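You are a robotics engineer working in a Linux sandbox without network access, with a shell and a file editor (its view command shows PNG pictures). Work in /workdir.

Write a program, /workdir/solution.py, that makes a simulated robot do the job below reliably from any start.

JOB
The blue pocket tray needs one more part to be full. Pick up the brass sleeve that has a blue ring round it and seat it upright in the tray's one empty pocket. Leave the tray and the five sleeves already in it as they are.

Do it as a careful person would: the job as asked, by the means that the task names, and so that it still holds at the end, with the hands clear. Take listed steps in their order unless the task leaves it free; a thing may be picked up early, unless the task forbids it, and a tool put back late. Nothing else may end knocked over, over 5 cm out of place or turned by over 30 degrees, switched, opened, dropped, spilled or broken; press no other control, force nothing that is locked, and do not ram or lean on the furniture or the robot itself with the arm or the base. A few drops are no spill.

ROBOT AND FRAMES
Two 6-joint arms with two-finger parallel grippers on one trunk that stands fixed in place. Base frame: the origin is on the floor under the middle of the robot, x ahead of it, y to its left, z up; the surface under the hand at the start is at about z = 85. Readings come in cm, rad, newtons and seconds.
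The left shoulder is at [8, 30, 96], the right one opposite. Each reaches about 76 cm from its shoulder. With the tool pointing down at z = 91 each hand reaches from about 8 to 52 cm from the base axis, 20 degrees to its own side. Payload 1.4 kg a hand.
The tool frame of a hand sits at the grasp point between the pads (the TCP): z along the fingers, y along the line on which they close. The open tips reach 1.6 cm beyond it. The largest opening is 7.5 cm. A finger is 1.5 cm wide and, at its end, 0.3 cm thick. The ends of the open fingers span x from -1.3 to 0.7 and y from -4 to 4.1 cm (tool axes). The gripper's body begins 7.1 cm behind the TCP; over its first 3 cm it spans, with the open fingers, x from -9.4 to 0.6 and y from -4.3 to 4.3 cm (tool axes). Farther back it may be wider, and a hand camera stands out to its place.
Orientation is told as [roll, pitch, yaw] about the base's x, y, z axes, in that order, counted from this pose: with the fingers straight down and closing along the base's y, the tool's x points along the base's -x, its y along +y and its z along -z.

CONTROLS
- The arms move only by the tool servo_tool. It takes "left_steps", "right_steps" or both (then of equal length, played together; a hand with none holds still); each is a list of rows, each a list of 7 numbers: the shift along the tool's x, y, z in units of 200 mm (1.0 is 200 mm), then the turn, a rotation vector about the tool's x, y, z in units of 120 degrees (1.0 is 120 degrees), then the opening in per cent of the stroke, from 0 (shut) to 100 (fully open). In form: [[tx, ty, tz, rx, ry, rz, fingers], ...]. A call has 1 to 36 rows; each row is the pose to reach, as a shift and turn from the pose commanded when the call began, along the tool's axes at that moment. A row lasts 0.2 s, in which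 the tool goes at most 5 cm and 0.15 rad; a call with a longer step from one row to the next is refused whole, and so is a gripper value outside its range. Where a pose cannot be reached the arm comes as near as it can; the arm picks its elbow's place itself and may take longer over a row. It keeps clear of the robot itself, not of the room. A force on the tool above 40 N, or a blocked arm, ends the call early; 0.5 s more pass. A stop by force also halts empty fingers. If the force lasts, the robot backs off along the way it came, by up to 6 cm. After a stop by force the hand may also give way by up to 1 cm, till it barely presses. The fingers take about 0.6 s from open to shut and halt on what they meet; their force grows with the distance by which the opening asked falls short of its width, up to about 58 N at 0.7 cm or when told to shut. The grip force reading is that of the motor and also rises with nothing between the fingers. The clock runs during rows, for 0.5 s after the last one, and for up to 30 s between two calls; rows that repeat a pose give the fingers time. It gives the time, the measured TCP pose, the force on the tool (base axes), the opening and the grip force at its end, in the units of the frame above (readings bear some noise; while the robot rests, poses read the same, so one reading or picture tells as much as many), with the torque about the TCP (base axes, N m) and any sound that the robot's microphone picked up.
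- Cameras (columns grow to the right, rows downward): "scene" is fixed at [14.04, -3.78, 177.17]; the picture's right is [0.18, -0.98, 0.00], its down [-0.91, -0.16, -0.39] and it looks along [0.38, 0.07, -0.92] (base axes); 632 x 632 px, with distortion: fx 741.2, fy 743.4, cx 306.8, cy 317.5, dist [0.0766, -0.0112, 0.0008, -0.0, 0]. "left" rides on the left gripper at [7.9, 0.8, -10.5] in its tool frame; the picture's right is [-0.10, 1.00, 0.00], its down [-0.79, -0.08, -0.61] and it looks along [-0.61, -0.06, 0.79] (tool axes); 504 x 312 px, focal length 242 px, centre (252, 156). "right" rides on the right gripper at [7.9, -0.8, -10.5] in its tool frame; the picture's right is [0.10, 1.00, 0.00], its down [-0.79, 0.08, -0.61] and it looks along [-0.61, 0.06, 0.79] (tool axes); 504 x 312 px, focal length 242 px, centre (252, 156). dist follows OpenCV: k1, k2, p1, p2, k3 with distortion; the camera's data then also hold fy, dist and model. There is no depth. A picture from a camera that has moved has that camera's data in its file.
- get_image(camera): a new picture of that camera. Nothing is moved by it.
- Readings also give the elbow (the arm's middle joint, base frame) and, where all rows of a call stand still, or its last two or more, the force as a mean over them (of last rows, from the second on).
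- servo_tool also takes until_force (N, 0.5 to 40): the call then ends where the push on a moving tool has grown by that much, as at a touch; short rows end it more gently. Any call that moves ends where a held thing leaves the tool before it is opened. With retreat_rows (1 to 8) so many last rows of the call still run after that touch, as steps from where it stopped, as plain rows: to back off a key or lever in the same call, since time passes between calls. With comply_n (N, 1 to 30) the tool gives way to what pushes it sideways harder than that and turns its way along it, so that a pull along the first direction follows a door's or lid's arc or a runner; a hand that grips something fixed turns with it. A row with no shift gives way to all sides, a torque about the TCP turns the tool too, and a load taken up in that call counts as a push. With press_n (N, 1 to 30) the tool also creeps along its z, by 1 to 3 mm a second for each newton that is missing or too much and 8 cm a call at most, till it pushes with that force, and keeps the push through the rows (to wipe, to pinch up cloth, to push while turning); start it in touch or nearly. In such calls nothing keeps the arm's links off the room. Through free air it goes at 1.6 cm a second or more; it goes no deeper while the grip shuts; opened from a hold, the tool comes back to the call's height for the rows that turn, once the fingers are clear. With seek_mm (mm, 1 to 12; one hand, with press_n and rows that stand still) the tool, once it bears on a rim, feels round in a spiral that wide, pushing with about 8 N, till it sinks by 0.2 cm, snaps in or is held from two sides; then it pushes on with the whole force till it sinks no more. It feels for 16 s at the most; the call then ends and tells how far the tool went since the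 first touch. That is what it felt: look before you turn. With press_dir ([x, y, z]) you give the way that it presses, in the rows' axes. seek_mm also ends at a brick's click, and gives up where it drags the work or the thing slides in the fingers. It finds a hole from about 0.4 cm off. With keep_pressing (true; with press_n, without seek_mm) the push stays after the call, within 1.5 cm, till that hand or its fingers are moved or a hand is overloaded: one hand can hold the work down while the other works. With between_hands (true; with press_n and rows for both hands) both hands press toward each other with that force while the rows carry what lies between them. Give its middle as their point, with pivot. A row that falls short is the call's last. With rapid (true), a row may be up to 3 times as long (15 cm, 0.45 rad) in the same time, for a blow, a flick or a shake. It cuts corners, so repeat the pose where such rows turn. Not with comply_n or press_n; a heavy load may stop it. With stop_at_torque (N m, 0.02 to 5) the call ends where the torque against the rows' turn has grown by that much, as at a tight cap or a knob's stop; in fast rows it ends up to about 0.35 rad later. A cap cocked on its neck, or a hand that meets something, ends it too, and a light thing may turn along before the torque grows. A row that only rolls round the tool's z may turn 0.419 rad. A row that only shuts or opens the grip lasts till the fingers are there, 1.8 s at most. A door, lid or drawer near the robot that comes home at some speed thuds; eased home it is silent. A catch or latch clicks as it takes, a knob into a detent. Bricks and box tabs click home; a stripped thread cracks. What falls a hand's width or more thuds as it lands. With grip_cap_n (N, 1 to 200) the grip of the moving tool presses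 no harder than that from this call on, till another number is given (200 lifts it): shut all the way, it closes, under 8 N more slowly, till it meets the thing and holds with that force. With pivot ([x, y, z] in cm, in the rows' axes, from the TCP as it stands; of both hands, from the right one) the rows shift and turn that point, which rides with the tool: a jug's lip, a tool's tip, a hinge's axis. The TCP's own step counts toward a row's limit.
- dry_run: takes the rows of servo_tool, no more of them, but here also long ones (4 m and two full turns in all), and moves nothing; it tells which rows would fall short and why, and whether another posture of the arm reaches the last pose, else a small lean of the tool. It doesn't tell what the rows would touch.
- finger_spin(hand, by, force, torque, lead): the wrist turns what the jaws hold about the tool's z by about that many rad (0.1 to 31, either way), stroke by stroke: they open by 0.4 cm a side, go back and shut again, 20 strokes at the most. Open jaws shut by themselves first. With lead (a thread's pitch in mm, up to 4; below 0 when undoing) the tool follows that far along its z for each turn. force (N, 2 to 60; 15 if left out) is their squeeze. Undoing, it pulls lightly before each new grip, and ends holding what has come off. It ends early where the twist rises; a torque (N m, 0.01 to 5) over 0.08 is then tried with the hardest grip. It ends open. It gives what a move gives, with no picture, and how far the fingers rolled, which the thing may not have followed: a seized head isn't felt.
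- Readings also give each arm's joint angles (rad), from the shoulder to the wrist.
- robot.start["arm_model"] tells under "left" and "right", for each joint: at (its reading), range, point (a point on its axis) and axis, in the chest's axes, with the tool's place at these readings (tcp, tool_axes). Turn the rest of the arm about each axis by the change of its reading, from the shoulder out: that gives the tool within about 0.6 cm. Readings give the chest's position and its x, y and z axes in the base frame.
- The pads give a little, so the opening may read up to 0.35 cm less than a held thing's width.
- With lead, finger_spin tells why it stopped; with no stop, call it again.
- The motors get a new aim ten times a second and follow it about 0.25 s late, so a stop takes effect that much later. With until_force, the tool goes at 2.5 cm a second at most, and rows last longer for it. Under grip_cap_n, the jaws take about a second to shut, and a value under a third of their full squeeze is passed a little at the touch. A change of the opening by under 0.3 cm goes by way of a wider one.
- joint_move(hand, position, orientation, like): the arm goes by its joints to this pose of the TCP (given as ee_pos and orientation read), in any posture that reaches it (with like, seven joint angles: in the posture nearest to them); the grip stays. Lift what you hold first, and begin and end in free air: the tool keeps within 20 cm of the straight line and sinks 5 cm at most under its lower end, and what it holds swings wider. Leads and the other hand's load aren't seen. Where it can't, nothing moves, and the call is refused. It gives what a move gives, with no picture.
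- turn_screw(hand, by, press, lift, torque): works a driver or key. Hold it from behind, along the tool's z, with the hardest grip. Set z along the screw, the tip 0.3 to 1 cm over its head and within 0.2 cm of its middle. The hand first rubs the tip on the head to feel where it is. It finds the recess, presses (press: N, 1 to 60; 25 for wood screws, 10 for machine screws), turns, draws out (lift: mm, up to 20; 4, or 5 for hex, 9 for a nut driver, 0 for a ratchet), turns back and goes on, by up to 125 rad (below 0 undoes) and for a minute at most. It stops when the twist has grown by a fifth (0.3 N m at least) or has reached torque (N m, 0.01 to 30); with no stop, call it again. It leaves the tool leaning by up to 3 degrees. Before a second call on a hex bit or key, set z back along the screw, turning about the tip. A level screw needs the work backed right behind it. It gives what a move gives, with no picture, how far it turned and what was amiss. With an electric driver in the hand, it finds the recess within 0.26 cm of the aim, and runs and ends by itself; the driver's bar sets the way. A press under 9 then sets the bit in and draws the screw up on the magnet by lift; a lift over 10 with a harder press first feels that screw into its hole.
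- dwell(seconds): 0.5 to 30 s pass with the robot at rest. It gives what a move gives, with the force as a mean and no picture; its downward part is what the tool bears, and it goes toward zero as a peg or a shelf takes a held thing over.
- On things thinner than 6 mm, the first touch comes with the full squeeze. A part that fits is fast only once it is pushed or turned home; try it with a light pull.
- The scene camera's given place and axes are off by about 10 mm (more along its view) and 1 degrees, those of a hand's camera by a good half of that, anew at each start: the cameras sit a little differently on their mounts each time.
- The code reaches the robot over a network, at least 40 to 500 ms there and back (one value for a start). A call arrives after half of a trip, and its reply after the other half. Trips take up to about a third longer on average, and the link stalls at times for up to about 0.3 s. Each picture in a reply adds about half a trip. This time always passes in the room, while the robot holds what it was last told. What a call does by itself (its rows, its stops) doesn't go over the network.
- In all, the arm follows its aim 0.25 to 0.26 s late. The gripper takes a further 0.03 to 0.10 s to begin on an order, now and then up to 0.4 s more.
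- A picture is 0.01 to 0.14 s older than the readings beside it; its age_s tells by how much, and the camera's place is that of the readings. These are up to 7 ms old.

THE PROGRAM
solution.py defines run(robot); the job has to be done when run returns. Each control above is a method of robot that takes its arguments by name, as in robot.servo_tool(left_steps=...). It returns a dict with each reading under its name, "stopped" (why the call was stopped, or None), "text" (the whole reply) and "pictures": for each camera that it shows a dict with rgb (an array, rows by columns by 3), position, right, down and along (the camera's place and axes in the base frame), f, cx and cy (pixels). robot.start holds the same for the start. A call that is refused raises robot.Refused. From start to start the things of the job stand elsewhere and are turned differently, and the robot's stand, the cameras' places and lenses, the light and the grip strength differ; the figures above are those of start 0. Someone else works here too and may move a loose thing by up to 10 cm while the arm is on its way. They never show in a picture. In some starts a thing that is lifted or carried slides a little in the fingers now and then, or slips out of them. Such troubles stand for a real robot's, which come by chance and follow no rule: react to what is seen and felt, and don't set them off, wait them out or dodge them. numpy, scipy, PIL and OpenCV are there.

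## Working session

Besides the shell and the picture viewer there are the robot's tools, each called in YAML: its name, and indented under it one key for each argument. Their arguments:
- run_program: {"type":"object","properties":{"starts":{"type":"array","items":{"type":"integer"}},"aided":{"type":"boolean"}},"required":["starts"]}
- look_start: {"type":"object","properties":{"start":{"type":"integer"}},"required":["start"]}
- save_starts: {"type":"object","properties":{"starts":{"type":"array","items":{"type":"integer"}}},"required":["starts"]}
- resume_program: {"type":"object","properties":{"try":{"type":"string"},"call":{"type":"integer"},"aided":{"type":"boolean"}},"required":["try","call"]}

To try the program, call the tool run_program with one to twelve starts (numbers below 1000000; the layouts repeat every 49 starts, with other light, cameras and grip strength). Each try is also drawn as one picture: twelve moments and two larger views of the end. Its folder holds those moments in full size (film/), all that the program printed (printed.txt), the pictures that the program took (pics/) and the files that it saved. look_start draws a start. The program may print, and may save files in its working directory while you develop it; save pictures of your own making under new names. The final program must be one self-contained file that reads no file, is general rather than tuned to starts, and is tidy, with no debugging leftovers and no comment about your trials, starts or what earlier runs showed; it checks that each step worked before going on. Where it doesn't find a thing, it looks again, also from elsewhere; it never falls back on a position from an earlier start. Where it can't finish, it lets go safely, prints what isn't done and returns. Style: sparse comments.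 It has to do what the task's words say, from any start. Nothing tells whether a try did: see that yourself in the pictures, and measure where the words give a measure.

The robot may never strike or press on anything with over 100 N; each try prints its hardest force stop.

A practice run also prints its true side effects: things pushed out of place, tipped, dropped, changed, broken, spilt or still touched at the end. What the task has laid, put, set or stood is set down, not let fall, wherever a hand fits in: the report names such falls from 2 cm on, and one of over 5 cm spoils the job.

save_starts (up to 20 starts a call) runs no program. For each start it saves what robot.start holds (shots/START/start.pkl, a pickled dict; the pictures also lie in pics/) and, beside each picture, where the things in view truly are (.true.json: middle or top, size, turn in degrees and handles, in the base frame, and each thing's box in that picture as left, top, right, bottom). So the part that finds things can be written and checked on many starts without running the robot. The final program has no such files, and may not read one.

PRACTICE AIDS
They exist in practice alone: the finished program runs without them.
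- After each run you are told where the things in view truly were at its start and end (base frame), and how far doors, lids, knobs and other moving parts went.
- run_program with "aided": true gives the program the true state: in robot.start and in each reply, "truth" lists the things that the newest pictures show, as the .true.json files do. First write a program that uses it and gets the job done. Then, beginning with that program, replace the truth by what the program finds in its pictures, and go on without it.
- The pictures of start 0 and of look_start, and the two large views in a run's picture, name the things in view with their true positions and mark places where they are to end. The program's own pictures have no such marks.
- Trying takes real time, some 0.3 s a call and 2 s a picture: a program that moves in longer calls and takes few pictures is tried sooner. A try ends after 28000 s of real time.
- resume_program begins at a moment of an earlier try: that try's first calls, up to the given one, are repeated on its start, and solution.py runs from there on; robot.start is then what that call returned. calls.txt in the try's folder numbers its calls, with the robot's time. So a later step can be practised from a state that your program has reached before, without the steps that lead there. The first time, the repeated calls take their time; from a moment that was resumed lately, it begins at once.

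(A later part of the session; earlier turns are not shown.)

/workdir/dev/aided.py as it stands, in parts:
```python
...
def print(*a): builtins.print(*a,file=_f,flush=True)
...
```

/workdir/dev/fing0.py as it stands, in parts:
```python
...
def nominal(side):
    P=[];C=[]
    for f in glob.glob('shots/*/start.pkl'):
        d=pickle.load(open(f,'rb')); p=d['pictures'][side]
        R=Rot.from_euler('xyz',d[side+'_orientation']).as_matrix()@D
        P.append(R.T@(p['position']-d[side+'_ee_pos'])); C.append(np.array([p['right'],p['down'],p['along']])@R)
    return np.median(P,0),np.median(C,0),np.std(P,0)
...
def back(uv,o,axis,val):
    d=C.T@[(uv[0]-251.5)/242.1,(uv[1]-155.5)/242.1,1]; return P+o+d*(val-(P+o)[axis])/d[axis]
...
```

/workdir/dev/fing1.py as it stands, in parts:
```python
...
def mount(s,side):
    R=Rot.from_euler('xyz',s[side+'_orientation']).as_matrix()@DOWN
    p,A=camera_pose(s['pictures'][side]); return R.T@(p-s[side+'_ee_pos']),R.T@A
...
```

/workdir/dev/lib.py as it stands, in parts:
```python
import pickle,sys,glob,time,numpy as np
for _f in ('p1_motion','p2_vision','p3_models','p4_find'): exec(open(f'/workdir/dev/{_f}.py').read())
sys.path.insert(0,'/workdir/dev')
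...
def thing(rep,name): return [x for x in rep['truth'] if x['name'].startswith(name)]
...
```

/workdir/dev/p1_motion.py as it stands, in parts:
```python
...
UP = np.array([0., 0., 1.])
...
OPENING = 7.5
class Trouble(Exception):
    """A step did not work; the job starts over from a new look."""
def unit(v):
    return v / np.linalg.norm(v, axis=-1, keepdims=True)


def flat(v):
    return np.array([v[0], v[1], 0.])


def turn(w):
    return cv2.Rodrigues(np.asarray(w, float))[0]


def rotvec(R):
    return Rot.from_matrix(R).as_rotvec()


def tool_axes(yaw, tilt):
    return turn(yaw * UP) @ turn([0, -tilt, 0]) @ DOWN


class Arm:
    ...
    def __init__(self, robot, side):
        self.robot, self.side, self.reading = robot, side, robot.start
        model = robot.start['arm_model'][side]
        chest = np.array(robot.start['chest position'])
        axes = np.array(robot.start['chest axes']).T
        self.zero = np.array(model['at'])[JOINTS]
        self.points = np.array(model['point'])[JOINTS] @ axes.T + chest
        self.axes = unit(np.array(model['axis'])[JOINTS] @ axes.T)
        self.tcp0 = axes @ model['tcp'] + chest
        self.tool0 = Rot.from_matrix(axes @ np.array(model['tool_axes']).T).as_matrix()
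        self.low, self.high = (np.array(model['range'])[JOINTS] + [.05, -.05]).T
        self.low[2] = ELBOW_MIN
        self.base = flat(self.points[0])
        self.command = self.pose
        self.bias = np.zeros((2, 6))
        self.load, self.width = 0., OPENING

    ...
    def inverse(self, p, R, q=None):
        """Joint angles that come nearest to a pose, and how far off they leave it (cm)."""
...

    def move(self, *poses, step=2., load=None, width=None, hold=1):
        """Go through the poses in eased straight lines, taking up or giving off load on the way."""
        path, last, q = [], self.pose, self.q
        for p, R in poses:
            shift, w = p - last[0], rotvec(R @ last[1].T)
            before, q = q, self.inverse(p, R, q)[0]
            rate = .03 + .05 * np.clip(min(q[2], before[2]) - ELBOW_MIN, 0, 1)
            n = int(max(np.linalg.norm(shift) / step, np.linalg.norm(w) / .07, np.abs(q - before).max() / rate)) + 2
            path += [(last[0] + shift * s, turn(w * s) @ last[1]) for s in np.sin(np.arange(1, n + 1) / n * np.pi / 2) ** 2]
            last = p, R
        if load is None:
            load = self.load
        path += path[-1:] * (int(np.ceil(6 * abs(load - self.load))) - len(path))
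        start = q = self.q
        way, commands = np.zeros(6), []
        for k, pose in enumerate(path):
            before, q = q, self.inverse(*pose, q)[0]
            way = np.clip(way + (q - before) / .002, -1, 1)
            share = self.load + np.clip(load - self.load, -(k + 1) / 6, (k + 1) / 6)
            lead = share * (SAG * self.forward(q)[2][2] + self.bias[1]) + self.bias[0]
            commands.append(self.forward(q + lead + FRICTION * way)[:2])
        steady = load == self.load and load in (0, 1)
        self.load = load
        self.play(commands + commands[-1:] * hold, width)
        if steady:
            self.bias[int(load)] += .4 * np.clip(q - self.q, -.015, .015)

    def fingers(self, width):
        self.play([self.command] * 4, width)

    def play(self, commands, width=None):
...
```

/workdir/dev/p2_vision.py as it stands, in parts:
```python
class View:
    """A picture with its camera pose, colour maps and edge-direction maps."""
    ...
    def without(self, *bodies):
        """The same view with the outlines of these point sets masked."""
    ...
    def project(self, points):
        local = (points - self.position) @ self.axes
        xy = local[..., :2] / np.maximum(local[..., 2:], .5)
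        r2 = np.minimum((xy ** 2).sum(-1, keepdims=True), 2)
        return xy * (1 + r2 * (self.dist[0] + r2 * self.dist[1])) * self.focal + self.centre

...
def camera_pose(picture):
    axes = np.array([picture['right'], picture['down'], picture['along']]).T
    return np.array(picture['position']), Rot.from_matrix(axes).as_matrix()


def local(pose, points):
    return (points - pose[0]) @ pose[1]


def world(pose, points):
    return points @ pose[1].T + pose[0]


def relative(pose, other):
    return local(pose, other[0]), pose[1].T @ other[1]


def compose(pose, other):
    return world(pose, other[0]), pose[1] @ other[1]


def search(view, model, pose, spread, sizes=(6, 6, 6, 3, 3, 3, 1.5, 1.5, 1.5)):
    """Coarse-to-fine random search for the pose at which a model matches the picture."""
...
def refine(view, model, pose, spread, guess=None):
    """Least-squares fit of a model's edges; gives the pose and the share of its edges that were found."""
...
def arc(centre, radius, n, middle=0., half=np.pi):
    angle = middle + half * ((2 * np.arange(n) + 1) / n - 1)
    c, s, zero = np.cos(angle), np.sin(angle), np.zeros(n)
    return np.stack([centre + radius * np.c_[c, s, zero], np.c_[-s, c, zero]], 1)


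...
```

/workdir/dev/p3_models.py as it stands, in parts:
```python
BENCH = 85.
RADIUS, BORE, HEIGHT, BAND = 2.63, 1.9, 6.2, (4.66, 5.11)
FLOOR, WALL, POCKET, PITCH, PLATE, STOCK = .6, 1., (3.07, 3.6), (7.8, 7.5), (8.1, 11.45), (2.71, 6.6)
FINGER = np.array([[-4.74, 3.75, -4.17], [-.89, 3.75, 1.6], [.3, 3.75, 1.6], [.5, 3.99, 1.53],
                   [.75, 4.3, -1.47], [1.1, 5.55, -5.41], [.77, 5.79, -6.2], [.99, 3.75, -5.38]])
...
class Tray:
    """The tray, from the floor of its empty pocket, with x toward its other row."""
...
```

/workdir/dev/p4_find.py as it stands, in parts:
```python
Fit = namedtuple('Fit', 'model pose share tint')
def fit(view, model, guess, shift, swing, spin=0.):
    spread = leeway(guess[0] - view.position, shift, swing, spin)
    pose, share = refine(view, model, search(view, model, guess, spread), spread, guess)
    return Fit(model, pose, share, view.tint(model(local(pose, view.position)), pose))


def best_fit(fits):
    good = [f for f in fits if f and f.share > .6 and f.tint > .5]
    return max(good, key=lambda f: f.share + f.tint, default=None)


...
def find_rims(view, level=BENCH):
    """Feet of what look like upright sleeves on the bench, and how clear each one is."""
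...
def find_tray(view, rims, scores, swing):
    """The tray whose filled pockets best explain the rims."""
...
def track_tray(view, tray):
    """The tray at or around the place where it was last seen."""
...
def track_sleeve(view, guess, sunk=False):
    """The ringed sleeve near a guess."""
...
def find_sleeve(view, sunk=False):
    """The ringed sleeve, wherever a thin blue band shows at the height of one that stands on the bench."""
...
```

```bash
cd /workdir; cat > dev/p5_hand.py <<'E'


LENS = np.array([7.9, 0, -10.5])
HAND = np.vstack([FINGER, FINGER * [1, -1, 1], LENS + np.mgrid[-1:2:2, -3:4:3, -2:3:4].reshape(3, -1).T,
                  np.mgrid[-9:2:5, -4:5:4, -25:-6:4.5].reshape(3, -1).T])


def heading(R):
    return np.arctan2(-R[0, 1], R[1, 1])


def lean(pose):
    return np.degrees(np.arccos(min(pose[1][2, 2], 1)))


def behind(pose, distance):
    return pose[0] - distance * pose[1][:, 2], pose[1]


def grasp(foot, yaw, tilt):
    """Tool pose on an upright sleeve; a flat hand grips higher, to keep its camera off the bench."""
    R = tool_axes(yaw, tilt)
    return foot + max(4.3, 2 - (R @ LENS)[2]) * UP - np.clip(3 * (tilt - .8), 0, 1.2) * unit(flat(R[:, 2])), R


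def clearance(tool, tray):
    """Least distance between the open hand and the sleeves in the tray."""
    off = local(tray.pose, world(tool, HAND))[:, None] - tray.model.filled
    return np.hypot(*np.maximum([np.linalg.norm(off[..., :2], axis=2) - STOCK[0], off[..., 2] - STOCK[1]], 0)).min()


class Hand(Arm):
    """An arm with its camera, which is calibrated on the fingers and levelled on what stands upright."""

    def __init__(self, robot, side):
        super().__init__(robot, side)
        self.nominal = self.mount = relative(self.pose, camera_pose(robot.start['pictures'][side]))
        self.mount_share = 0.
        self.skew = np.eye(3)
        self.seen_from = self.pose
        self.held = None
        self.parked = False

    @property
    def tool(self):
        p, R = self.pose
        return p, R @ self.skew

    def go(self, *poses, **options):
        self.parked = False
        self.move(*[(p, R @ self.skew.T) for p, R in poses], **options)

    def shift(self, by, **options):
        p, R = self.tool
        self.go((p + by, R), **options)

    def strain(self, pose):
        """Cost of a pose that stretches the elbow or is out of reach."""
        q, miss = self.inverse(pose[0], pose[1] @ self.skew.T)
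        return 200 * max(.95 - q[2], 0) ** 2 + 100 * miss

    def travel(self, pose, width=OPENING):
        """Go to a pose by way of a safe height."""
        p, R = self.tool
        rise = [(p + (BENCH + 13 - p[2]) * UP, R)] if p[2] < BENCH + 12 else []
        self.go(*rise, pose, step=3, width=width)

    def park(self):
        if not self.parked:
            self.travel((self.base + [25, 1.5 * np.sign(self.base[1]), BENCH + 16], tool_axes(0, .5)))
            self.parked = True

    def hover(self, foot, yaw):
        """Take a good view of a place from above and behind it."""
        for k in range(20):
            R = tool_axes(yaw, .38 + .04 * k)
            pose = foot + 13.5 * UP - (7 + k) * unit(flat(R[:, 2])), R
            if self.strain(pose) < 1:
                break
        self.travel(pose)

    def calibrate(self, picture):
        view, origin = View(picture, self.nominal), (np.zeros(3), np.eye(3))
        spread = np.diag([.7, .4, .7, .01, .01, .01])
        pose = search(view, fingers_model, origin, spread, (12, 12, 6, 6, 6, 3, 3, 1.5))
        pose, share = refine(view, fingers_model, pose, spread, origin)
        if share > max(self.mount_share, .5):
            self.mount, self.mount_share = relative(pose, self.nominal), share

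    def look(self):
        """A new view from the hand's camera, with the fingers masked."""
        picture = self.robot.get_image(camera=self.side)['pictures'][self.side]
        if self.gap > OPENING - .1 and self.mount_share < .85:
            self.calibrate(picture)
        p, R = compose(camera_pose(picture), relative(self.nominal, (np.zeros(3), np.eye(3))))
        self.seen_from = p, R @ self.skew
        finger = np.vstack([FINGER, [[-6, 3.75, -8], [1, 5.8, -8]]]) - [0, (OPENING - self.gap) / 2, 0]
        view = View(picture, compose(self.seen_from, self.mount))
        return view.without(*[world(self.seen_from, finger * [1, side, 1]) for side in (1, -1)])

    def level(self, found, gain=1.):
        """Correct the tool's tilt by something that stands upright; gives its corrected fit."""
        seen = relative(self.seen_from, found.pose)
        p, R = self.seen_from
        fix = turn(gain * R.T @ np.cross(found.pose[1][:, 2], UP))
        self.skew, self.seen_from = self.skew @ fix, (p, R @ fix)
        return found._replace(pose=compose(self.seen_from, seen))

    def check_hold(self, sunk=False):
        """Measure how the sleeve sits in the fingers; gives the view with the sleeve masked."""
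        if abs(self.gap - 2 * RADIUS) > .8:
            raise Trouble('the sleeve is not in the fingers')
        view = self.look()
        found = track_sleeve(view, compose(self.seen_from, self.held), sunk)
        if not found:
            raise Trouble('the sleeve is not seen in the fingers')
        self.held = relative(self.seen_from, found.pose)
        return view.without(world(found.pose, np.vstack([arc(z * UP, RADIUS, 24)[:, 0] for z in (0, HEIGHT)])))

    @property
    def foot(self):
        return world(self.tool, self.held[0])

    def carrying(self, foot, yaw):
        """Tool pose that holds the sleeve upright with its foot at a place."""
        R = self.tool[1]
        R = turn(np.cross(R @ self.held[1][:, 2], UP)) @ R
        R = turn((yaw - heading(R)) * UP) @ R
        return foot - R @ self.held[0], R

    def set_down(self, height, width):
        """Lower the sleeve till it stands, let go of it and draw back."""
        for _ in range(4):
            aim = self.tool[0][2] - height - .9
            self.shift(-(height + .9) * UP, step=.5, learn=False)
            if self.tool[0][2] > aim + .45:
                break
            height = 0
        self.shift(-.1 * UP, load=0, learn=False)
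        self.fingers(width)
        self.held = None
        self.withdraw()

    def withdraw(self):
        self.shift(5 * unit(UP - self.tool[1][:, 2]), step=1)
E
cat > dev/p6_job.py <<'E'


CARRY = 3.2
TILTS = np.radians(np.arange(35, 73, 3.7))


def in_tray(tray, point, margin=0.):
    return (np.abs(local(tray.pose, point) - tray.model.middle)[:2] < np.add(PLATE, margin)).all()


class Job:
    def __init__(self, robot):
        self.robot = robot
        self.hands = [Hand(robot, side) for side in ('left', 'right')]
        self.tray = None
        self.scene = None

    def step(self):
        """Look at the pocket and, unless the sleeve is seated, bring the sleeve nearer to that."""
        self.tray = self.tray or self.search_tray()
        placer = min(self.hands, key=lambda hand: np.linalg.norm(flat(self.tray.pose[0]) - hand.base))
        sleeve = self.inspect(placer)
        if sleeve and in_tray(self.tray, sleeve.pose[0], -1):
            off = local(self.tray.pose, sleeve.pose[0]) - self.tray.model.slots
            if np.linalg.norm(off, axis=1).min() < .8 and lean(sleeve.pose) < 6:
                return True
            self.pick(placer, sleeve.pose, self.facing_tray(placer), 6.8)
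            self.seat(placer)
            return False
        placer.park()
        hand, yaw, sleeve = self.search_sleeve(placer)
        tilt = self.pick(hand, sleeve, yaw)
        if hand is placer and tilt < .85:
            self.seat(hand)
        else:
            self.stage(hand, placer)
        return False

    def facing_tray(self, hand):
        yaws = heading(self.tray.pose[1]) + np.arange(4) * np.pi / 2
        return yaws[np.cos(yaws - hand.bearing(self.tray.pose[0])).argmax()]

    def survey(self):
        """The tray and the feet of the sleeves that the scene camera shows."""
        for hand in self.hands:
            hand.park()
        self.scene = View(self.robot.get_image(camera='scene')['pictures']['scene'])
        rims, scores = find_rims(self.scene)
        return find_tray(self.scene, rims, scores, .015), rims[scores > 1]

    def lookouts(self):
        """Views of the bench from each hand in turn."""
        for hand in self.hands:
            inward = -np.sign(hand.base[1])
            for yaw, reach, tilt in ((.3, 28, .3), (.8, 32, .3), (.5, 42, .5), (-.3, 28, .3)):
                R = tool_axes(inward * yaw, tilt)
                hand.travel((hand.base + reach * unit(flat(R[:, 2])) + (BENCH + 18) * UP, R))
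                yield hand.look()
            hand.park()

    def search_tray(self):
        tray = self.survey()[0]
        if tray:
            return tray
        for view in self.lookouts():
            tray = best_fit([find_tray(view, *find_rims(view, BENCH + off), .05) for off in (-2, 0, 2)])
            if tray:
                return tray
        raise Trouble('the tray is not found')

    def inspect(self, hand):
        """Measure the tray from above its pocket; gives the sleeve if that shows too."""
        for other in self.hands:
            if other is not hand:
                other.park()
        for _ in range(2):
            aim = self.tray.pose[0]
            hand.hover(aim, self.facing_tray(hand))
            view = hand.look()
            self.tray = track_tray(view, self.tray)
            if not self.tray:
                raise Trouble('the tray is not where it was seen')
            if np.linalg.norm(self.tray.pose[0] - aim) < 5:
                break
        sleeve = track_sleeve(view, self.tray.pose, True) or find_sleeve(view, True)
        seen = sleeve and relative(self.tray.pose, sleeve.pose)
        self.tray = hand.level(self.tray)
        return sleeve and sleeve._replace(pose=compose(self.tray.pose, seen))

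    def candidates(self):
        """Places where the sleeve may stand: first by the scene camera, then by the hands."""
        tray, rims = self.survey()
        if tray:
            shift = flat(world(self.tray.pose, self.tray.model.middle) - world(tray.pose, tray.model.middle))
            self.scene.position, rims = self.scene.position + shift, rims + shift
        yield from sorted([rim for rim in rims if not in_tray(self.tray, rim)], key=np.linalg.norm)[:2]
        for view in self.lookouts():
            found = find_sleeve(view)
            if found:
                yield flat(found.pose[0]) + BENCH * UP

    def search_sleeve(self, placer):
        """Bring the best hand over the ringed sleeve; gives that hand, its heading and the sleeve's pose."""
        for foot in self.candidates():
            for _ in range(3):
                plans = [(cost - 25 * (hand is placer and tilt < .82), hand, yaw)
                         for hand in self.hands for cost, yaw, tilt in [self.plan(hand, foot)]]
                cost, hand, yaw = min(plans, key=lambda plan: plan[0])
                if cost > 400:
                    break
                self.hands[hand is self.hands[0]].park()
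                hand.hover(foot, yaw)
                view = hand.look()
                found = track_sleeve(view, (foot, np.eye(3))) or find_sleeve(view)
                if not found:
                    break
                aim, foot = foot, hand.level(found, .8).pose[0]
                if np.linalg.norm(flat(foot - aim)) < 4:
                    return hand, yaw, (foot, np.eye(3))
        raise Trouble('no upright ringed sleeve is found within reach')

    def plan(self, hand, foot, yaws=None):
        """Cost, heading and tilt of the easiest grasp that keeps clear of the tray."""
        bearing, best = hand.bearing(foot), (np.inf, 0, 0)
        for yaw in yaws or bearing + np.array([0, .2, -.2, .45, -.45]):
            for tilt in TILTS:
                pose = grasp(foot, yaw, tilt)
                cost = 57 * (tilt - TILTS[0]) + 15 * abs(yaw - bearing)
                if cost > best[0]:
                    break
                room = min(clearance(behind(pose, d), self.tray) for d in (0, 3, 6))
                best = min(best, (cost + hand.strain(pose) + 8 * max(3.5 - room, 0) ** 2, yaw, tilt))
        return best

    def pick(self, hand, sleeve, yaw, width=OPENING):
        """Close in on the sleeve step by step, grip it and lift it a little; gives the hand's tilt."""
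        on_bench = width == OPENING
        tilt = self.plan(hand, sleeve[0], [yaw])[2]
        for gap, tolerance in ((7, 1.2), (4, .5), (1.8, .4), (0, .4)):
            if gap == 4:
                tilt = self.plan(hand, sleeve[0], [yaw])[2]
            for _ in range(3):
                hand.go(behind(compose(sleeve, grasp(0 * UP, yaw, tilt)), gap), step=.6 + .2 * gap, width=width)
                found = track_sleeve(hand.look(), sleeve, not on_bench)
                if not found or np.linalg.norm(found.pose[0] - sleeve[0]) > 2.5:
                    raise Trouble('the sleeve is no longer where it was seen')
                t, R = hand.level(found, .6 * on_bench).pose
                sleeve = t, np.eye(3) if on_bench else turn(np.cross(UP, R[:, 2]))
                miss = local(hand.seen_from, behind(compose(sleeve, grasp(0 * UP, yaw, tilt)), gap)[0])
                if np.linalg.norm(miss * [.7, 1, .7]) < tolerance:
                    break
            else:
                if abs(miss[1]) > 2 * tolerance or np.linalg.norm(miss) > 3 * tolerance:
                    raise Trouble('the hand does not get to the sleeve')
        hand.held, hand.ground = relative(hand.seen_from, sleeve), sleeve[0][2]
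        hand.fingers(0)
        hand.check_hold(not on_bench)
        inward = np.clip(20 * (1 - hand.q[2]), 0, 8) * on_bench * unit(hand.base - flat(hand.foot))
        hand.shift(CARRY * UP + inward, load=1, step=.8)
        hand.check_hold()
        return tilt

    def stage(self, hand, placer):
        """Stand the sleeve on bare bench beside the tray, where the placing hand can take it well."""
        tray, options = self.tray, []
        side = np.sign(local(tray.pose, hand.foot)[1])
        spots = world(tray.pose, np.array([[x, tray.model.middle[1] + side * y, 0] for x in (0, 2, 4, 6) for y in (18, 20, 23, 26)]))
        patches = [self.scene.project(arc(flat(spot) + BENCH * UP, 4.5, 24)[:, 0]).astype('f4')[None] for spot in spots]
        light = np.array([cv2.remap(self.scene.light, uv, None, cv2.INTER_LINEAR)[0] for uv in patches])
        for spot, odd in zip(spots, (np.abs(light - np.median(light)) > .35).sum(1)):
            spot[2] = hand.ground
            pose = hand.carrying(spot, hand.bearing(spot))
            cost = self.plan(placer, spot, [placer.bearing(spot)])[0] + hand.strain(pose) + 10 * odd
            options.append((cost + 8 * max(3.5 - clearance(pose, tray), 0) ** 2 - min(local(tray.pose, spot)[0], 3), spot))
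        spot = min(options, key=lambda option: option[0])[1]
        hand.go(hand.carrying(spot + CARRY * UP, hand.bearing(spot)))
        hand.check_hold()
        hand.go(hand.carrying(spot + 1.3 * UP, hand.bearing(spot)), step=.8)
        hand.set_down(hand.foot[2] - spot[2], OPENING)

    def seat(self, hand):
        """Carry the sleeve over the pocket and lower it in, correcting by sight at each height."""
        yaw, over = self.facing_tray(hand), STOCK[1] + 2.3
        pocket = self.tray.pose[0]
        if not in_tray(self.tray, hand.foot):
            hand.go(hand.carrying(flat(hand.foot) + (pocket[2] + over) * UP, heading(hand.tool[1])),
                    hand.carrying(pocket + over * UP, yaw))
            self.sight(hand)
            self.align(hand, over, .8)
        self.align(hand, 4.5, .4)
        for _ in range(3):
            self.align(hand, WALL + .9, .17)
            hand.go(hand.carrying(self.tray.pose[0] + .4 * UP, self.facing_tray(hand)), step=.4, learn=False)
            off = self.sight(hand, True)
            if off[2] < .85 and np.linalg.norm(off[:2]) < .6:
                return hand.set_down(max(off[2], 0), 6.3)
        raise Trouble('the sleeve does not go into the pocket')

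    def sight(self, hand, sunk=False):
        """Where the held sleeve's foot is, from the pocket's floor."""
        found = track_tray(hand.check_hold(sunk), self.tray)
        if not found:
            raise Trouble('the tray is not where it was seen')
        self.tray = hand.level(found)
        return local(self.tray.pose, world(hand.seen_from, hand.held[0]))

    def align(self, hand, height, tolerance):
        off = local(self.tray.pose, hand.foot)
        for _ in range(5):
            if abs(off[2] - height) < .5 and np.linalg.norm(off[:2]) < tolerance:
                return
            hand.go(hand.carrying(self.tray.pose[0] + height * UP, self.facing_tray(hand)), step=.4 + .1 * height)
            off = self.sight(hand)
        if np.linalg.norm(off[:2]) > 2 * tolerance:
            raise Trouble('the sleeve does not line up with the pocket')

    def recover(self):
        for hand in self.hands:
            if hand.held and abs(hand.gap - 2 * RADIUS) < .8:
                raise SystemExit
            if not hand.parked:
                hand.held, hand.load = None, 0
                hand.fingers(OPENING)
                hand.withdraw()
                hand.park()


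def run(robot):
    job = Job(robot)
    for _ in range(8):
        try:
            if job.step():
                for hand in job.hands:
                    hand.park()
                return print('The sleeve is seated in the pocket.')
        except (Trouble, robot.Refused) as trouble:
            print('Starting over:', trouble)
            job.recover()
    print('Not done: the ringed sleeve is not seated in the tray.')
E
cat > dev/p9_debug.py <<'E'


import pickle as _pk, time as _tm, traceback as _tb
_LOG, _T = [], open('trace.txt', 'w')
_cur = {}
np.set_printoptions(precision=2, suppress=True, linewidth=200)
def _p(*a): print(*a, file=_T, flush=True)
def _fit(name):
    f = globals()[name]
    def g(view, *a, **k):
        r = f(view, *a, **k)
        if _LOG: _LOG[-1]['fits'].append((name, (view.position, view.axes), r and (r.pose, r.share, r.tint, getattr(r.model, 'middle', None))))
        _p('     ', name, r and f'{r.pose[0]} lean {lean(r.pose):.1f} yaw {np.degrees(heading(r.pose[1])):.0f} {r.share:.2f}/{r.tint:.2f}')
        return r
    globals()[name] = g
for _n in ('find_tray', 'track_tray', 'track_sleeve', 'find_sleeve'): _fit(_n)
def _meth(cls, name, show=None):
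    f = getattr(cls, name)
    def g(self, *a, **k):
        if not show: _p('==', name, *[getattr(x, 'side', x) for x in a if not isinstance(x, tuple)])
        r = f(self, *a, **k)
        if show: show(self, r, a, k)
        return r
    setattr(cls, name, g)
for _n in ('step', 'inspect', 'search_sleeve', 'pick', 'stage', 'seat', 'recover'): _meth(Job, _n)
_meth(Hand, 'set_down')
_meth(Job, 'sight', lambda s, r, a, k: _p('      off', r, 'held', a[0].held[0], 'lean %.1f' % lean(compose(a[0].tool, a[0].held))))
_meth(Hand, 'calibrate', lambda s, r, a, k: _p('      mount', s.mount[0] - s.nominal[0], round(s.mount_share, 2)))
_meth(Arm, 'move', lambda s, r, a, k: _p(f"  mv {s.side[0]} t{s.reading['t']:.0f}", a[-1][0], 'tilt %.0f' % np.degrees(np.arccos(-a[-1][1][2, 2])), 'err', s.pose[0] - a[-1][0],
      'rot %.1f' % np.degrees(np.linalg.norm(rotvec(s.pose[1] @ a[-1][1].T))), 'q3 %.2f' % s.q[2], 'w', s.gap, 'L%d' % s.load, 'skew', np.degrees(rotvec(s.skew)).round(0)))
class _Robot:
    def __init__(self, robot):
        self.r, self.Refused, self.start, self.n = robot, robot.Refused, dict(robot.start), 0
        if 'left' not in self.start.get('pictures', {}) or 'right' not in self.start['pictures']:
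            self.start['pictures'] = {s: robot.get_image(camera=s)['pictures'][s] for s in ('left', 'right')}
        self.last = self.start
    def __getattr__(self, name):
        def call(**k):
            self.n += 1
            try: r = getattr(self.r, name)(**k)
            except self.Refused as e: _p('REFUSED', name, e); raise
            if name == 'get_image':
                _LOG.append(dict(cam=k['camera'], pic=r['pictures'][k['camera']], reading=self.last, truth=r.get('truth'), fits=[], call=self.n))
                tr = [(x['centre'], x['tilt']) for x in r.get('truth') or [] if x['name'].startswith('blue')]
                _p(f'    #{len(_LOG) - 1} c{self.n}', k['camera'], *tr)
            else:
                self.last = r
                if r['stopped'] or 'sound' in r['text'] or 'heard' in r['text']: _p('  !!', self.n, r['stopped'], [l for l in r['text'].split('\n') if 'sound' in l or 'heard' in l])
            return r
        return call
_run = run
def run(robot):
    r = _Robot(robot)
    try: _run(r)
    except BaseException: _p(_tb.format_exc()); print('CRASH')
    finally: _pk.dump((r.start, _LOG), open('log.pkl', 'wb'))
E
python3 - <<'E'
p='/workdir/dev/p1_motion.py'; s=open(p).read()
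s=s.replace("load=None, width=None, hold=1):","load=None, width=None, learn=True):")
s=s.replace("""        steady = load == self.load and load in (0, 1)
        self.load = load
        self.play(commands + commands[-1:] * hold, width)
        if steady:
            self.bias[int(load)] +=""","""        steady = learn and load == self.load
        self.load = load
        self.play(commands + commands[-1:], width)
        if steady:
            self.bias[load] +=""")
s=s.replace("self.load, self.width = 0., OPENING","self.load, self.width = 0, OPENING")
open(p,'w').write(s)
p='/workdir/dev/lib.py'; s=open(p).read()
s=s.replace("'p4_find')","'p4_find','p5_hand','p6_job')")
open(p,'w').write(s)
E
cat > dev/build.sh <<'E'
#!/bin/bash
cd /workdir
cat dev/p1_motion.py dev/p2_vision.py dev/p3_models.py dev/p4_find.py dev/p5_hand.py dev/p6_job.py > solution.py
[ "$1" = debug ] && cat dev/p9_debug.py $2 >> solution.py
python3 -m pyflakes solution.py 2>/dev/null; python3 -m py_compile solution.py && wc -l solution.py
E
chmod +x dev/build.sh; dev/build.sh debug
cat > dev/t6.py <<'E'
exec(open('dev/lib.py').read())
import json
class R: pass
for n in range(49):
    s=pickle.load(open(f'shots/{n}/start.pkl','rb')); s['truth']=json.load(open(f'shots/{n}/pics/000_scene.true.json'))['things']
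    r=R(); r.start=s; J=Job(r)
    pk=np.array(thing(s,'front middle')[0]['top']); foot=np.array(thing(s,'blue')[0]['centre'])-3.2*UP
    J.tray=Fit(Tray(0),(pk,np.eye(3)),1,1); t0=time.time(); o=''
    for h in J.hands:
        c,y,t=J.plan(h,foot); P=grasp(foot,y,t); o+=f' | {c:5.0f} yaw{np.degrees(y-h.bearing(foot)):4.0f} tilt {np.degrees(t):.0f} q3 {h.inverse(*P)[0][2]:.2f} room {min(clearance(behind(P,d),J.tray) for d in (0,3,6)):4.1f}'
    print(n,foot[:2],pk[:2],o,round(time.time()-t0,1))
E
python3 dev/t6.py
```

```text
968 solution.py
0 [ 60.3 -18.5] [45. 15.]  |    37 yaw   0 tilt 68 q3 0.82 room  6.7 |     0 yaw   0 tilt 35 q3 1.18 room 18.7 0.1
1 [58.   3.7] [55.1 22.9]  |     5 yaw   0 tilt 35 q3 0.93 room  2.7 |     9 yaw   0 tilt 42 q3 0.87 room  5.2 0.0
2 [75.3 -0.8] [60.1 27.9]  |   124 yaw   0 tilt 72 q3 0.58 room  7.5 |    72 yaw   0 tilt 72 q3 0.58 room 15.8 0.3
3 [64.9  2.4] [55.1 20.1]  |    31 yaw  26 tilt 54 q3 0.88 room  2.7 |    21 yaw   0 tilt 54 q3 0.83 room  3.7 0.1
4 [ 57.9 -19.8] [55.1 15.4]  |    33 yaw   0 tilt 68 q3 0.93 room 12.3 |     0 yaw   0 tilt 35 q3 1.37 room 20.3 0.1
5 [ 66.9 -11.7] [51.9 15. ]  |    48 yaw  11 tilt 72 q3 0.74 room  6.1 |    12 yaw   0 tilt 46 q3 0.87 room 12.4 0.2
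6 [67.8 -2.8] [55.1 21.9]  |    27 yaw   0 tilt 61 q3 0.87 room  3.6 |    22 yaw   0 tilt 57 q3 0.98 room 11.2 0.1
7 [66.9 -0.5] [60.1 24.5]  |    22 yaw   0 tilt 57 q3 0.91 room  5.5 |    22 yaw   0 tilt 57 q3 0.96 room 11.0 0.1
8 [ 53.1 -13.3] [55.1 19.6]  |    14 yaw   0 tilt 46 q3 0.82 room 13.8 |     0 yaw   0 tilt 35 q3 1.56 room 18.7 0.0
9 [46.9  4.8] [50.1 29.9]  |     0 yaw   0 tilt 35 q3 1.66 room  8.6 |     0 yaw   0 tilt 35 q3 1.32 room 11.6 0.0
10 [61.1 -2.3] [51.5 20. ]  |    18 yaw  11 tilt 50 q3 0.99 room  5.0 |     8 yaw   0 tilt 42 q3 0.91 room  8.1 0.1
11 [60.8 -3.4] [60.1 21.2]  |    15 yaw   0 tilt 50 q3 0.99 room  6.4 |     7 yaw   0 tilt 42 q3 0.99 room 10.3 0.1
12 [56.3  4.7] [55.1 28.8]  |     0 yaw   0 tilt 35 q3 1.12 room  7.1 |     7 yaw   0 tilt 42 q3 0.97 room  9.8 0.0
13 [66.   0.6] [55.1 30.3]  |    19 yaw   0 tilt 54 q3 0.88 room  9.5 |    22 yaw   0 tilt 57 q3 0.99 room 15.8 0.1
14 [52.7  7.2] [55.1 29.3]  |     0 yaw   0 tilt 35 q3 1.43 room  5.9 |     4 yaw   0 tilt 39 q3 0.95 room  8.4 0.0
15 [ 48.1 -13.8] [41.5 15. ]  |     7 yaw   0 tilt 39 q3 0.83 room  6.0 |     0 yaw   0 tilt 35 q3 1.82 room 14.5 0.0
16 [ 71.8 -11.4] [56.5 15. ]  |   291 yaw   0 tilt 72 q3 0.58 room  2.4 |    23 yaw   0 tilt 57 q3 0.88 room 12.3 0.2
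17 [ 61.2 -11.3] [55.1 14.7]  |    26 yaw   0 tilt 61 q3 0.98 room  4.7 |     0 yaw   0 tilt 35 q3 0.93 room 11.8 0.1
18 [65.9 -3.1] [55.1 22.2]  |    23 yaw   0 tilt 57 q3 0.87 room  4.7 |    18 yaw   0 tilt 50 q3 0.82 room 11.3 0.1
19 [66.8  2. ] [60.1 19.8]  |    52 yaw  26 tilt 57 q3 0.83 room  1.9 |    25 yaw   0 tilt 57 q3 0.84 room  3.9 0.1
20 [58.7  3.2] [55.1 31. ]  |     3 yaw   0 tilt 35 q3 0.83 room 10.6 |    10 yaw   0 tilt 42 q3 0.84 room 13.8 0.0
21 [61.2 -1.5] [55.1 27. ]  |    12 yaw   0 tilt 46 q3 0.87 room  9.5 |     9 yaw   0 tilt 42 q3 0.86 room 14.3 0.0
22 [51.9 -3.1] [55.1 24.2]  |     0 yaw   0 tilt 35 q3 1.09 room 10.5 |     0 yaw   0 tilt 35 q3 1.35 room 13.4 0.0
23 [69.9 -5.3] [55.1 21.6]  |    37 yaw   0 tilt 72 q3 0.90 room  4.2 |    24 yaw   0 tilt 57 q3 0.87 room 13.6 0.2
24 [ 52.3 -15.5] [52.1 15. ]  |    15 yaw   0 tilt 50 q3 0.91 room 10.4 |     0 yaw   0 tilt 35 q3 1.64 room 16.2 0.0
25 [ 59.  -15.1] [55.1 18.8]  |    26 yaw   0 tilt 61 q3 0.91 room 11.9 |     0 yaw   0 tilt 35 q3 1.22 room 19.4 0.1
26 [76.1  6.6] [55.1 34. ]  |    42 yaw   0 tilt 72 q3 0.79 room  7.6 |   394 yaw   0 tilt 72 q3 0.58 room 15.9 0.3
27 [60.1 -6.7] [60.1 16.8]  |    16 yaw   0 tilt 50 q3 0.86 room  5.4 |     2 yaw   0 tilt 35 q3 0.85 room  9.2 0.0
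28 [52.3  7.7] [50.1 25.6]  |    13 yaw  26 tilt 35 q3 1.40 room  2.6 |     4 yaw   0 tilt 39 q3 0.95 room  3.8 0.1
29 [56.2 11.1] [55.1 34. ]  |     0 yaw   0 tilt 35 q3 1.32 room  6.1 |    15 yaw   0 tilt 50 q3 0.92 room  8.8 0.0
30 [64.6  1.5] [55.1 30. ]  |    16 yaw   0 tilt 50 q3 0.88 room  9.0 |    19 yaw   0 tilt 54 q3 0.91 room 14.4 0.1
31 [55.9 -7.4] [50.1 27.8]  |    11 yaw   0 tilt 42 q3 0.82 room 13.8 |     0 yaw   0 tilt 35 q3 1.24 room 21.0 0.0
32 [58.  -7.5] [50.1 25. ]  |    15 yaw   0 tilt 50 q3 1.00 room 10.2 |     0 yaw   0 tilt 35 q3 1.09 room 18.2 0.0
33 [51.8  4.4] [55.1 30.3]  |     0 yaw   0 tilt 35 q3 1.40 room  9.5 |     0 yaw   0 tilt 35 q3 1.03 room 12.3 0.0
34 [ 70.6 -15.4] [55.1 18.8]  |   383 yaw   0 tilt 72 q3 0.58 room  8.8 |    18 yaw   0 tilt 54 q3 0.95 room 19.6 0.2
35 [76.1  1.8] [60.1 26.9]  |   100 yaw   0 tilt 72 q3 0.58 room  4.6 |   217 yaw   0 tilt 72 q3 0.58 room 12.6 0.3
36 [44.6  3.1] [50.1 20. ]  |     0 yaw   0 tilt 35 q3 1.72 room  3.6 |     0 yaw   0 tilt 35 q3 1.50 room  5.9 0.0
37 [49.5  6.5] [55.1 27.2]  |     0 yaw   0 tilt 35 q3 1.59 room  6.5 |     0 yaw   0 tilt 35 q3 1.07 room  8.8 0.0
38 [ 70. -14.] [60.1 11.6]  |   274 yaw   0 tilt 72 q3 0.58 room  3.6 |    18 yaw   0 tilt 54 q3 0.98 room 11.5 0.2
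39 [49.7  3. ] [50.1 22.6]  |     3 yaw  11 tilt 35 q3 1.46 room  3.4 |     0 yaw   0 tilt 35 q3 1.24 room  5.5 0.0
40 [77. -9.] [55.1 16.4]  |   562 yaw   0 tilt 72 q3 0.58 room  3.2 |    43 yaw   0 tilt 72 q3 0.77 room 12.7 0.3
41 [58.4  5.4] [55.1 29.9]  |     0 yaw   0 tilt 35 q3 0.96 room  7.6 |    11 yaw   0 tilt 46 q3 0.91 room 10.5 0.0
42 [50.6 11.6] [55.1 33.7]  |     0 yaw   0 tilt 35 q3 1.65 room  7.3 |     7 yaw   0 tilt 42 q3 0.98 room  9.4 0.0
43 [67.5 -5.9] [60.1 24. ]  |    31 yaw   0 tilt 65 q3 0.87 room  8.7 |    18 yaw   0 tilt 54 q3 0.97 room 15.7 0.1
44 [ 64.4 -10.9] [53.5 15. ]  |    32 yaw   0 tilt 65 q3 0.86 room  3.2 |     7 yaw   0 tilt 42 q3 0.93 room 11.9 0.1
45 [ 63.3 -20.4] [55.1 15.2]  |   161 yaw   0 tilt 72 q3 0.58 room 10.4 |     0 yaw   0 tilt 35 q3 0.95 room 20.7 0.1
46 [ 71.9 -11.2] [56.4 20. ]  |   278 yaw   0 tilt 72 q3 0.58 room  7.1 |    24 yaw   0 tilt 57 q3 0.86 room 17.1 0.2
47 [59.   3.3] [55.1 33.8]  |     4 yaw   0 tilt 39 q3 0.98 room 12.9 |    11 yaw   0 tilt 46 q3 0.98 room 16.5 0.0
48 [46.7 -3.1] [50.1 27.6]  |     0 yaw   0 tilt 35 q3 1.40 room 13.5 |     0 yaw   0 tilt 35 q3 1.62 room 16.9 0.0
```

run_program:
  starts: [12,4]
  aided: true

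```text
start 12: the program ran to its end; ended at 72 s after 43 calls; force stops 0; side effects: short sleeve is still touched; picture: runs/013_start12/film.png
truly, at the start (base frame, cm): blue-ringed brass sleeve middle [56.3, 4.7, 88.2], turned -104.0 degrees; front middle pocket top [55.1, 28.8, 85.6], turned -90.0 degrees; turned brass sleeve middle [55.1, 36.3, 88.9], turned -90.0 degrees; turned brass sleeve middle [55.1, 21.3, 88.9], turned -90.0 degrees; pocket tray middle [59.0, 28.8, 85.8], turned -90.0 degrees; turned brass sleeve middle [62.9, 28.8, 88.9], turned -90.0 degrees; turned brass sleeve middle [62.9, 36.3, 88.9], turned -74.0 degrees; turned brass sleeve middle [62.9, 21.3, 88.9], turned -27.0 degrees; parts scale tare button middle [72.9, 12.3, 86.9], slid to -0.0 (shut 0.0, open 0.2); cleaning cloth middle [81.0, -22.0, 85.3], its own corners [[74.3, -16.1, 85.1], [74.2, -16.7, 85.3], [74.6, -16.6, 85.4], [74.9, -16.2, 85.6]], 27% lying open; offcut tin middle [76.0, -53.5, 88.0], turned -90.0 degrees; parts scale middle [81.5, 17.8, 85.9], turned -90.0 degrees
truly, at the end (base frame, cm): blue-ringed brass sleeve middle [55.8, 28.6, 89.8], turned -72.0 degrees; front middle pocket top [55.1, 28.8, 85.6], turned -90.0 degrees; pocket tray middle [59.0, 28.8, 85.8], turned -90.0 degrees; turned brass sleeve middle [62.9, 28.8, 88.9], turned -90.0 degrees; turned brass sleeve middle [55.1, 21.3, 88.9], turned -90.0 degrees; turned brass sleeve middle [55.1, 36.3, 88.9], turned -90.0 degrees; turned brass sleeve middle [62.9, 21.3, 88.9], turned -27.0 degrees; turned brass sleeve middle [62.9, 36.3, 88.9], turned -74.0 degrees; parts scale tare button middle [72.9, 12.3, 86.9], slid to -0.0 (shut 0.0, open 0.2); parts scale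 middle [81.5, 17.8, 85.9], turned -90.0 degrees; brass sleeve middle [77.5, 56.0, 88.3], turned 145.0 degrees; brass sleeve middle [88.0, 55.5, 88.3], turned -168.0 degrees; sanding block middle [97.5, 43.0, 86.5], turned -85.0 degrees
truly, parts that move: parts scale tare button slides from 0 (shut) to 2 (open) mm: -0 at the start, -0 to -0 on the way, -0 at the end; slide back button slides from 0 (shut) to 4 (open) mm: -0 at the start, -0 to -0 on the way, -0 at the end; slide out button slides from 0 (shut) to 4 (open) mm: -0 at the start, -0 to -0 on the way, -0 at the end; ram back button slides from 0 (shut) to 4 (open) mm: -0 at the start, -0 to -0 on the way, -0 at the end
Starting over: the sleeve does not go into the pocket
CRASH

start 4: the program ran to its end; ended at 153 s after 68 calls; force stops 0; side effects: short sleeve is still touched; picture: runs/013_start4/film.png
truly, at the start (base frame, cm): blue-ringed brass sleeve middle [57.9, -19.8, 88.2], turned 118.0 degrees; front middle pocket top [55.1, 15.4, 85.6], turned -90.0 degrees; turned brass sleeve middle [55.1, 22.9, 88.9], turned -90.0 degrees; turned brass sleeve middle [62.9, 22.9, 88.9], turned -74.0 degrees; pocket tray middle [59.0, 15.4, 85.8], turned -90.0 degrees; turned brass sleeve middle [55.1, 7.9, 88.9], turned -90.0 degrees; turned brass sleeve middle [62.9, 15.4, 88.9], turned -90.0 degrees; turned brass sleeve middle [62.9, 7.9, 88.9], turned -27.0 degrees; cleaning cloth middle [81.0, -22.0, 85.3], its own corners [[74.3, -16.1, 85.1], [74.2, -16.7, 85.3], [74.6, -16.6, 85.4], [74.9, -16.2, 85.6]], 27% lying open; offcut tin middle [76.0, -53.5, 88.0], turned -90.0 degrees; brass offcut middle [76.0, -53.5, 85.7], turned -90.0 degrees; parts scale tare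 button middle [72.9, -1.1, 86.9], slid to -0.0 (shut 0.0, open 0.2)
truly, at the end (base frame, cm): blue-ringed brass sleeve middle [55.3, 15.3, 89.7], turned 176.0 degrees; front middle pocket top [55.1, 15.4, 85.6], turned -90.0 degrees; pocket tray middle [59.0, 15.4, 85.8], turned -90.0 degrees; turned brass sleeve middle [62.9, 15.4, 88.9], turned -90.0 degrees; turned brass sleeve middle [55.1, 7.9, 88.9], turned -90.0 degrees; turned brass sleeve middle [55.1, 22.9, 88.9], turned -90.0 degrees; turned brass sleeve middle [62.9, 7.9, 88.9], turned -27.0 degrees; turned brass sleeve middle [62.9, 22.9, 88.9], turned -74.0 degrees; parts scale tare button middle [72.9, -1.1, 86.9], slid to -0.0 (shut 0.0, open 0.2); parts scale middle [81.5, 4.4, 85.9], turned -90.0 degrees; slide back button middle [97.0, 3.2, 92.2], slid to -0.0 (shut 0.0, open 0.4)
truly, parts that move: parts scale tare button slides from 0 (shut) to 2 (open) mm: -0 at the start, -0 to -0 on the way, -0 at the end; gauge plunger slides from 0 (shut) to 52 (open) mm: -0 at the start, -0 to -0 on the way, -0 at the end; ram out button slides from 0 (shut) to 4 (open) mm: -0 at the start, -0 to -0 on the way, -0 at the end; slide out button slides from 0 (shut) to 4 (open) mm: -0 at the start, -0 to -0 on the way, -0 at the end; ram back button slides from 0 (shut) to 4 (open) mm: -0 at the start, -0 to -0 on the way, -0 at the end; slide back button slides from 0 (shut) to 4 (open) mm: -0 at the start, -0 to -0 on the way, -0 at the end
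Starting over: the sleeve does not go into the pocket
CRASH
```

```bash
cd /workdir; cut -c1-170 runs/013_start12/trace.txt | head -120
```

```text
== step
  mv l t5 [ 31.02  31.48 101.  ] tilt 29 err [-0.08 -0.01  0.08] rot 0.3 q3 2.04 w 7.5 L0 skew [0. 0. 0.]
  mv r t10 [ 31.02 -31.52 101.  ] tilt 29 err [-0.14 -0.03  0.03] rot 0.3 q3 2.04 w 7.5 L0 skew [0. 0. 0.]
    #0 c3 scene ([56.3, 4.7, 88.2], 0)
      find_tray [54.   26.88 85.06] lean 0.2 yaw -0 0.88/0.88
== inspect left
  mv l t16 [47.   26.89 98.56] tilt 22 err [-0.05  0.05 -0.09] rot 0.3 q3 1.40 w 7.5 L0 skew [0. 0. 0.]
    #1 c5 left ([56.3, 4.7, 88.2], 0)
      mount [ 0.98  0.26 -0.25] 0.8
      track_tray [55.52 28.71 85.48] lean 0.7 yaw 0 0.94/0.93
      track_sleeve None
      find_sleeve [56.7   4.38 84.76] lean 0.5 yaw 0 0.94/0.96
  mv l t20 [ 31.02  31.48 101.  ] tilt 29 err [-0.11  0.02  0.08] rot 0.3 q3 2.04 w 7.5 L0 skew [ 1.  0. -0.]
== search_sleeve left
    #2 c7 scene ([56.3, 4.7, 88.2], 0)
      find_tray [53.99 26.88 85.08] lean 0.3 yaw -0 0.87/0.88
  mv l t29 [49.5   8.26 98.5 ] tilt 24 err [ 0.04 -0.03 -0.04] rot 0.2 q3 0.95 w 7.5 L0 skew [ 1.  0. -0.]
    #3 c9 left ([56.3, 4.7, 88.2], 0)
      mount [ 0.94  0.32 -0.25] 0.94
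      track_sleeve [56.27  4.38 85.2 ] lean 0.6 yaw -1 0.99/0.91
== pick left -0.4632960883022552
  mv l t32 [52.72  6.28 95.22] tilt 35 err [ 0.02  0.05 -0.25] rot 0.4 q3 1.23 w 7.5 L0 skew [ 0.  0. -0.]
    #4 c11 left ([56.3, 4.7, 88.2], 0)
      track_sleeve [56.36  4.54 85.33] lean 0.1 yaw 0 0.99/0.96
  mv l t33 [54.31  5.58 92.9 ] tilt 35 err [ 0.    0.09 -0.04] rot 0.4 q3 1.17 w 7.5 L0 skew [ 0.  0. -0.]
    #5 c13 left ([56.3, 4.7, 88.2], 0)
      track_sleeve [56.4   4.64 85.27] lean 0.3 yaw 0 0.98/0.96
  mv l t35 [55.5   5.08 91.05] tilt 35 err [ 0.19  0.04 -0.02] rot 0.2 q3 1.13 w 7.5 L0 skew [ 0.  0. -0.]
    #6 c15 left ([56.3, 4.7, 88.2], 0)
      track_sleeve [56.46  4.72 85.27] lean 0.3 yaw 0 0.99/0.96
  mv l t37 [56.48  4.7  89.58] tilt 35 err [0.1  0.07 0.18] rot 0.5 q3 1.09 w 7.5 L0 skew [ 0. -0. -0.]
    #7 c17 left ([56.3, 4.7, 88.2], 0)
      track_sleeve [56.52  4.72 85.3 ] lean 0.3 yaw 0 0.99/0.96
    #8 c19 left ([56.3, 4.7, 88.2], 0)
      track_sleeve [56.55  4.79 85.29] lean 0.1 yaw -0 1.00/0.96
  mv l t41 [56.67  4.73 93.02] tilt 35 err [-0.17  0.02  0.05] rot 0.4 q3 0.96 w 5.41 L1 skew [ 0.  0. -0.]
    #9 c21 left ([56.1, 4.9, 91.2], 0)
      track_sleeve [56.39  4.76 88.49] lean 0.4 yaw -0 0.98/0.96
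== seat left
  mv l t49 [55.61 28.56 98.88] tilt 35 err [-0.03  0.05 -0.38] rot 0.4 q3 1.27 w 5.37 L1 skew [ 0.  0. -0.]
    #10 c23 left ([55.2, 28.4, 96.5], 0)
      track_sleeve [55.39 28.6  93.64] lean 1.0 yaw 26 0.95/0.98
      track_tray [55.63 28.97 85.77] lean 0.5 yaw 0 0.94/0.97
      off [-0.2  -0.32  7.87] held [2.97 0.03 3.87] lean 1.2
  mv l t51 [55.72 28.88 99.54] tilt 36 err [-0.02  0.03 -0.08] rot 0.5 q3 1.24 w 5.37 L1 skew [ 1.  0. -0.]
    #11 c25 left ([55.3, 28.7, 97.4], 0)
      track_sleeve [55.54 28.87 94.58] lean 0.5 yaw 26 0.95/0.98
      track_tray [55.58 28.88 85.78] lean 0.1 yaw -0 0.94/0.95
      off [-0.03 -0.01  8.8 ] held [2.95 0.03 3.88] lean 0.6
  mv l t54 [55.7  28.89 95.16] tilt 36 err [-0.18 -0.11 -0.19] rot 0.4 q3 1.44 w 5.37 L1 skew [ 0.  0. -0.]
    #12 c27 left ([55.2, 28.8, 92.9], 1)
      track_sleeve [55.37 28.73 90.06] lean 0.3 yaw 26 0.94/0.97
      track_tray [55.53 28.72 85.75] lean 0.2 yaw -0 0.94/0.94
      off [-0.17  0.01  4.31] held [2.95 0.03 3.89] lean 0.3
  mv l t57 [55.68 28.73 92.53] tilt 36 err [-0.18 -0.09  0.13] rot 0.4 q3 1.52 w 5.37 L1 skew [ 0.  0. -0.]
    #13 c29 left ([55.2, 28.6, 90.7], 1)
      track_sleeve [55.41 28.6  87.75] lean 0.2 yaw 26 0.96/0.94
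      track_tray [55.56 28.73 85.68] lean 0.1 yaw -0 0.94/0.84
      off [-0.16 -0.14  2.07] held [2.95 0.05 3.89] lean 0.2
  mv l t58 [55.69 28.74 92.46] tilt 36 err [-0.05  0.08  0.08] rot 0.3 q3 1.51 w 5.37 L1 skew [ 0.  0. -0.]
    #14 c31 left ([55.3, 28.7, 90.5], 1)
      track_sleeve [55.49 28.8  87.66] lean 0.1 yaw 26 0.96/0.94
      track_tray [55.58 28.91 85.72] lean 0.1 yaw -0 0.93/0.82
      off [-0.09 -0.11  1.94] held [2.95 0.05 3.87] lean 0.1
  mv l t61 [55.72 28.9  90.98] tilt 36 err [0.18 0.02 0.7 ] rot 1.2 q3 1.55 w 5.37 L1 skew [ 0.  0. -0.]
    #15 c33 left ([55.6, 28.7, 89.7], 2)
      track_sleeve [55.67 28.87 86.78] lean 0.5 yaw 26 0.91/0.90
      track_tray [55.54 28.91 85.65] lean 0.1 yaw -0 0.94/0.84
      off [ 0.12 -0.04  1.13] held [3.08 0.04 3.78] lean 0.5
  mv l t63 [55.8  28.91 92.41] tilt 36 err [ 0.12 -0.07  0.14] rot 0.2 q3 1.52 w 5.37 L1 skew [ 0.  0. -0.]
    #16 c35 left ([55.6, 28.8, 90.5], 1)
      track_sleeve [55.83 28.79 87.65] lean 0.6 yaw 26 0.94/0.93
      track_tray [55.6  28.81 85.8 ] lean 0.2 yaw -0 0.94/0.85
      off [ 0.24 -0.02  1.84] held [2.96 0.05 3.88] lean 0.5
  mv l t65 [55.71 28.81 92.58] tilt 36 err [ 0.06 -0.04 -0.07] rot 0.2 q3 1.51 w 5.37 L1 skew [ 0.  0. -0.]
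    #17 c37 left ([55.4, 28.7, 90.4], 1)
      track_sleeve [55.65 28.7  87.62] lean 0.2 yaw 26 0.93/0.93
      track_tray [55.57 28.76 85.79] lean 0.1 yaw -0 0.95/0.81
      off [ 0.08 -0.06  1.83] held [2.96 0.05 3.88] lean 0.2
  mv l t68 [55.71 28.77 91.07] tilt 36 err [-0.03  0.01  0.62] rot 0.4 q3 1.55 w 5.37 L1 skew [ 0.  0. -0.]
    #18 c39 left ([55.3, 28.8, 89.7], 1)
      track_sleeve [55.45 28.76 86.8 ] lean 0.2 yaw 26 0.92/0.91
      track_tray [55.57 28.75 85.68] lean 0.0 yaw -0 0.92/0.83
      off [-0.12  0.    1.12] held [3.07 0.04 3.79] lean 0.2
  mv l t70 [55.8  28.75 92.45] tilt 37 err [-0.09  0.03 -0.11] rot 0.3 q3 1.52 w 5.36 L1 skew [ 0.  0. -0.]
    #19 c41 left ([55.4, 28.8, 90.2], 1)
      track_sleeve [55.63 28.74 87.43] lean 0.3 yaw 26 0.96/0.93
      track_tray [55.59 28.75 85.8 ] lean 0.1 yaw -0 0.93/0.85
      off [ 0.04 -0.02  1.63] held [2.97 0.05 3.87] lean 0.2
  mv l t72 [55.72 28.76 91.08] tilt 36 err [0.42 0.04 0.65] rot 1.7 q3 1.56 w 5.36 L1 skew [ 0.  0. -0.]
    #20 c43 left ([55.8, 28.6, 89.8], 2)
      track_sleeve [55.95 28.71 86.81] lean 0.9 yaw 26 0.91/0.89
      track_tray [55.52 28.91 85.69] lean 0.2 yaw -0 0.91/0.83
      off [ 0.42 -0.19  1.12] held [3.11 0.03 3.78] lean 1.0
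== recover
Traceback (most recent call last):
  File "solution.py", line 905, in run
    if job.step():
       ~~~~~~~~^^
  File "solution.py", line 933, in g
    r = f(self, *a, **k)
  File "solution.py", line 707, in step
    self.seat(hand)
    ~~~~~~~~~^^^^^^
  File "solution.py", line 933, in g
    r = f(self, *a, **k)
  File "solution.py", line 870, in seat
    raise Trouble('the sleeve does not go into the pocket')
<run_path>.Trouble: the sleeve does not go into the pocket

During handling of the above exception, another exception occurred:

Traceback (most recent call last):
  File "solution.py", line 966, in run
    try: _run(r)
         ~~~~^^^
  File "solution.py", line 911, in run
    job.recover()
    ~~~~~~~~~~~^^
  File "solution.py", line 933, in g
```

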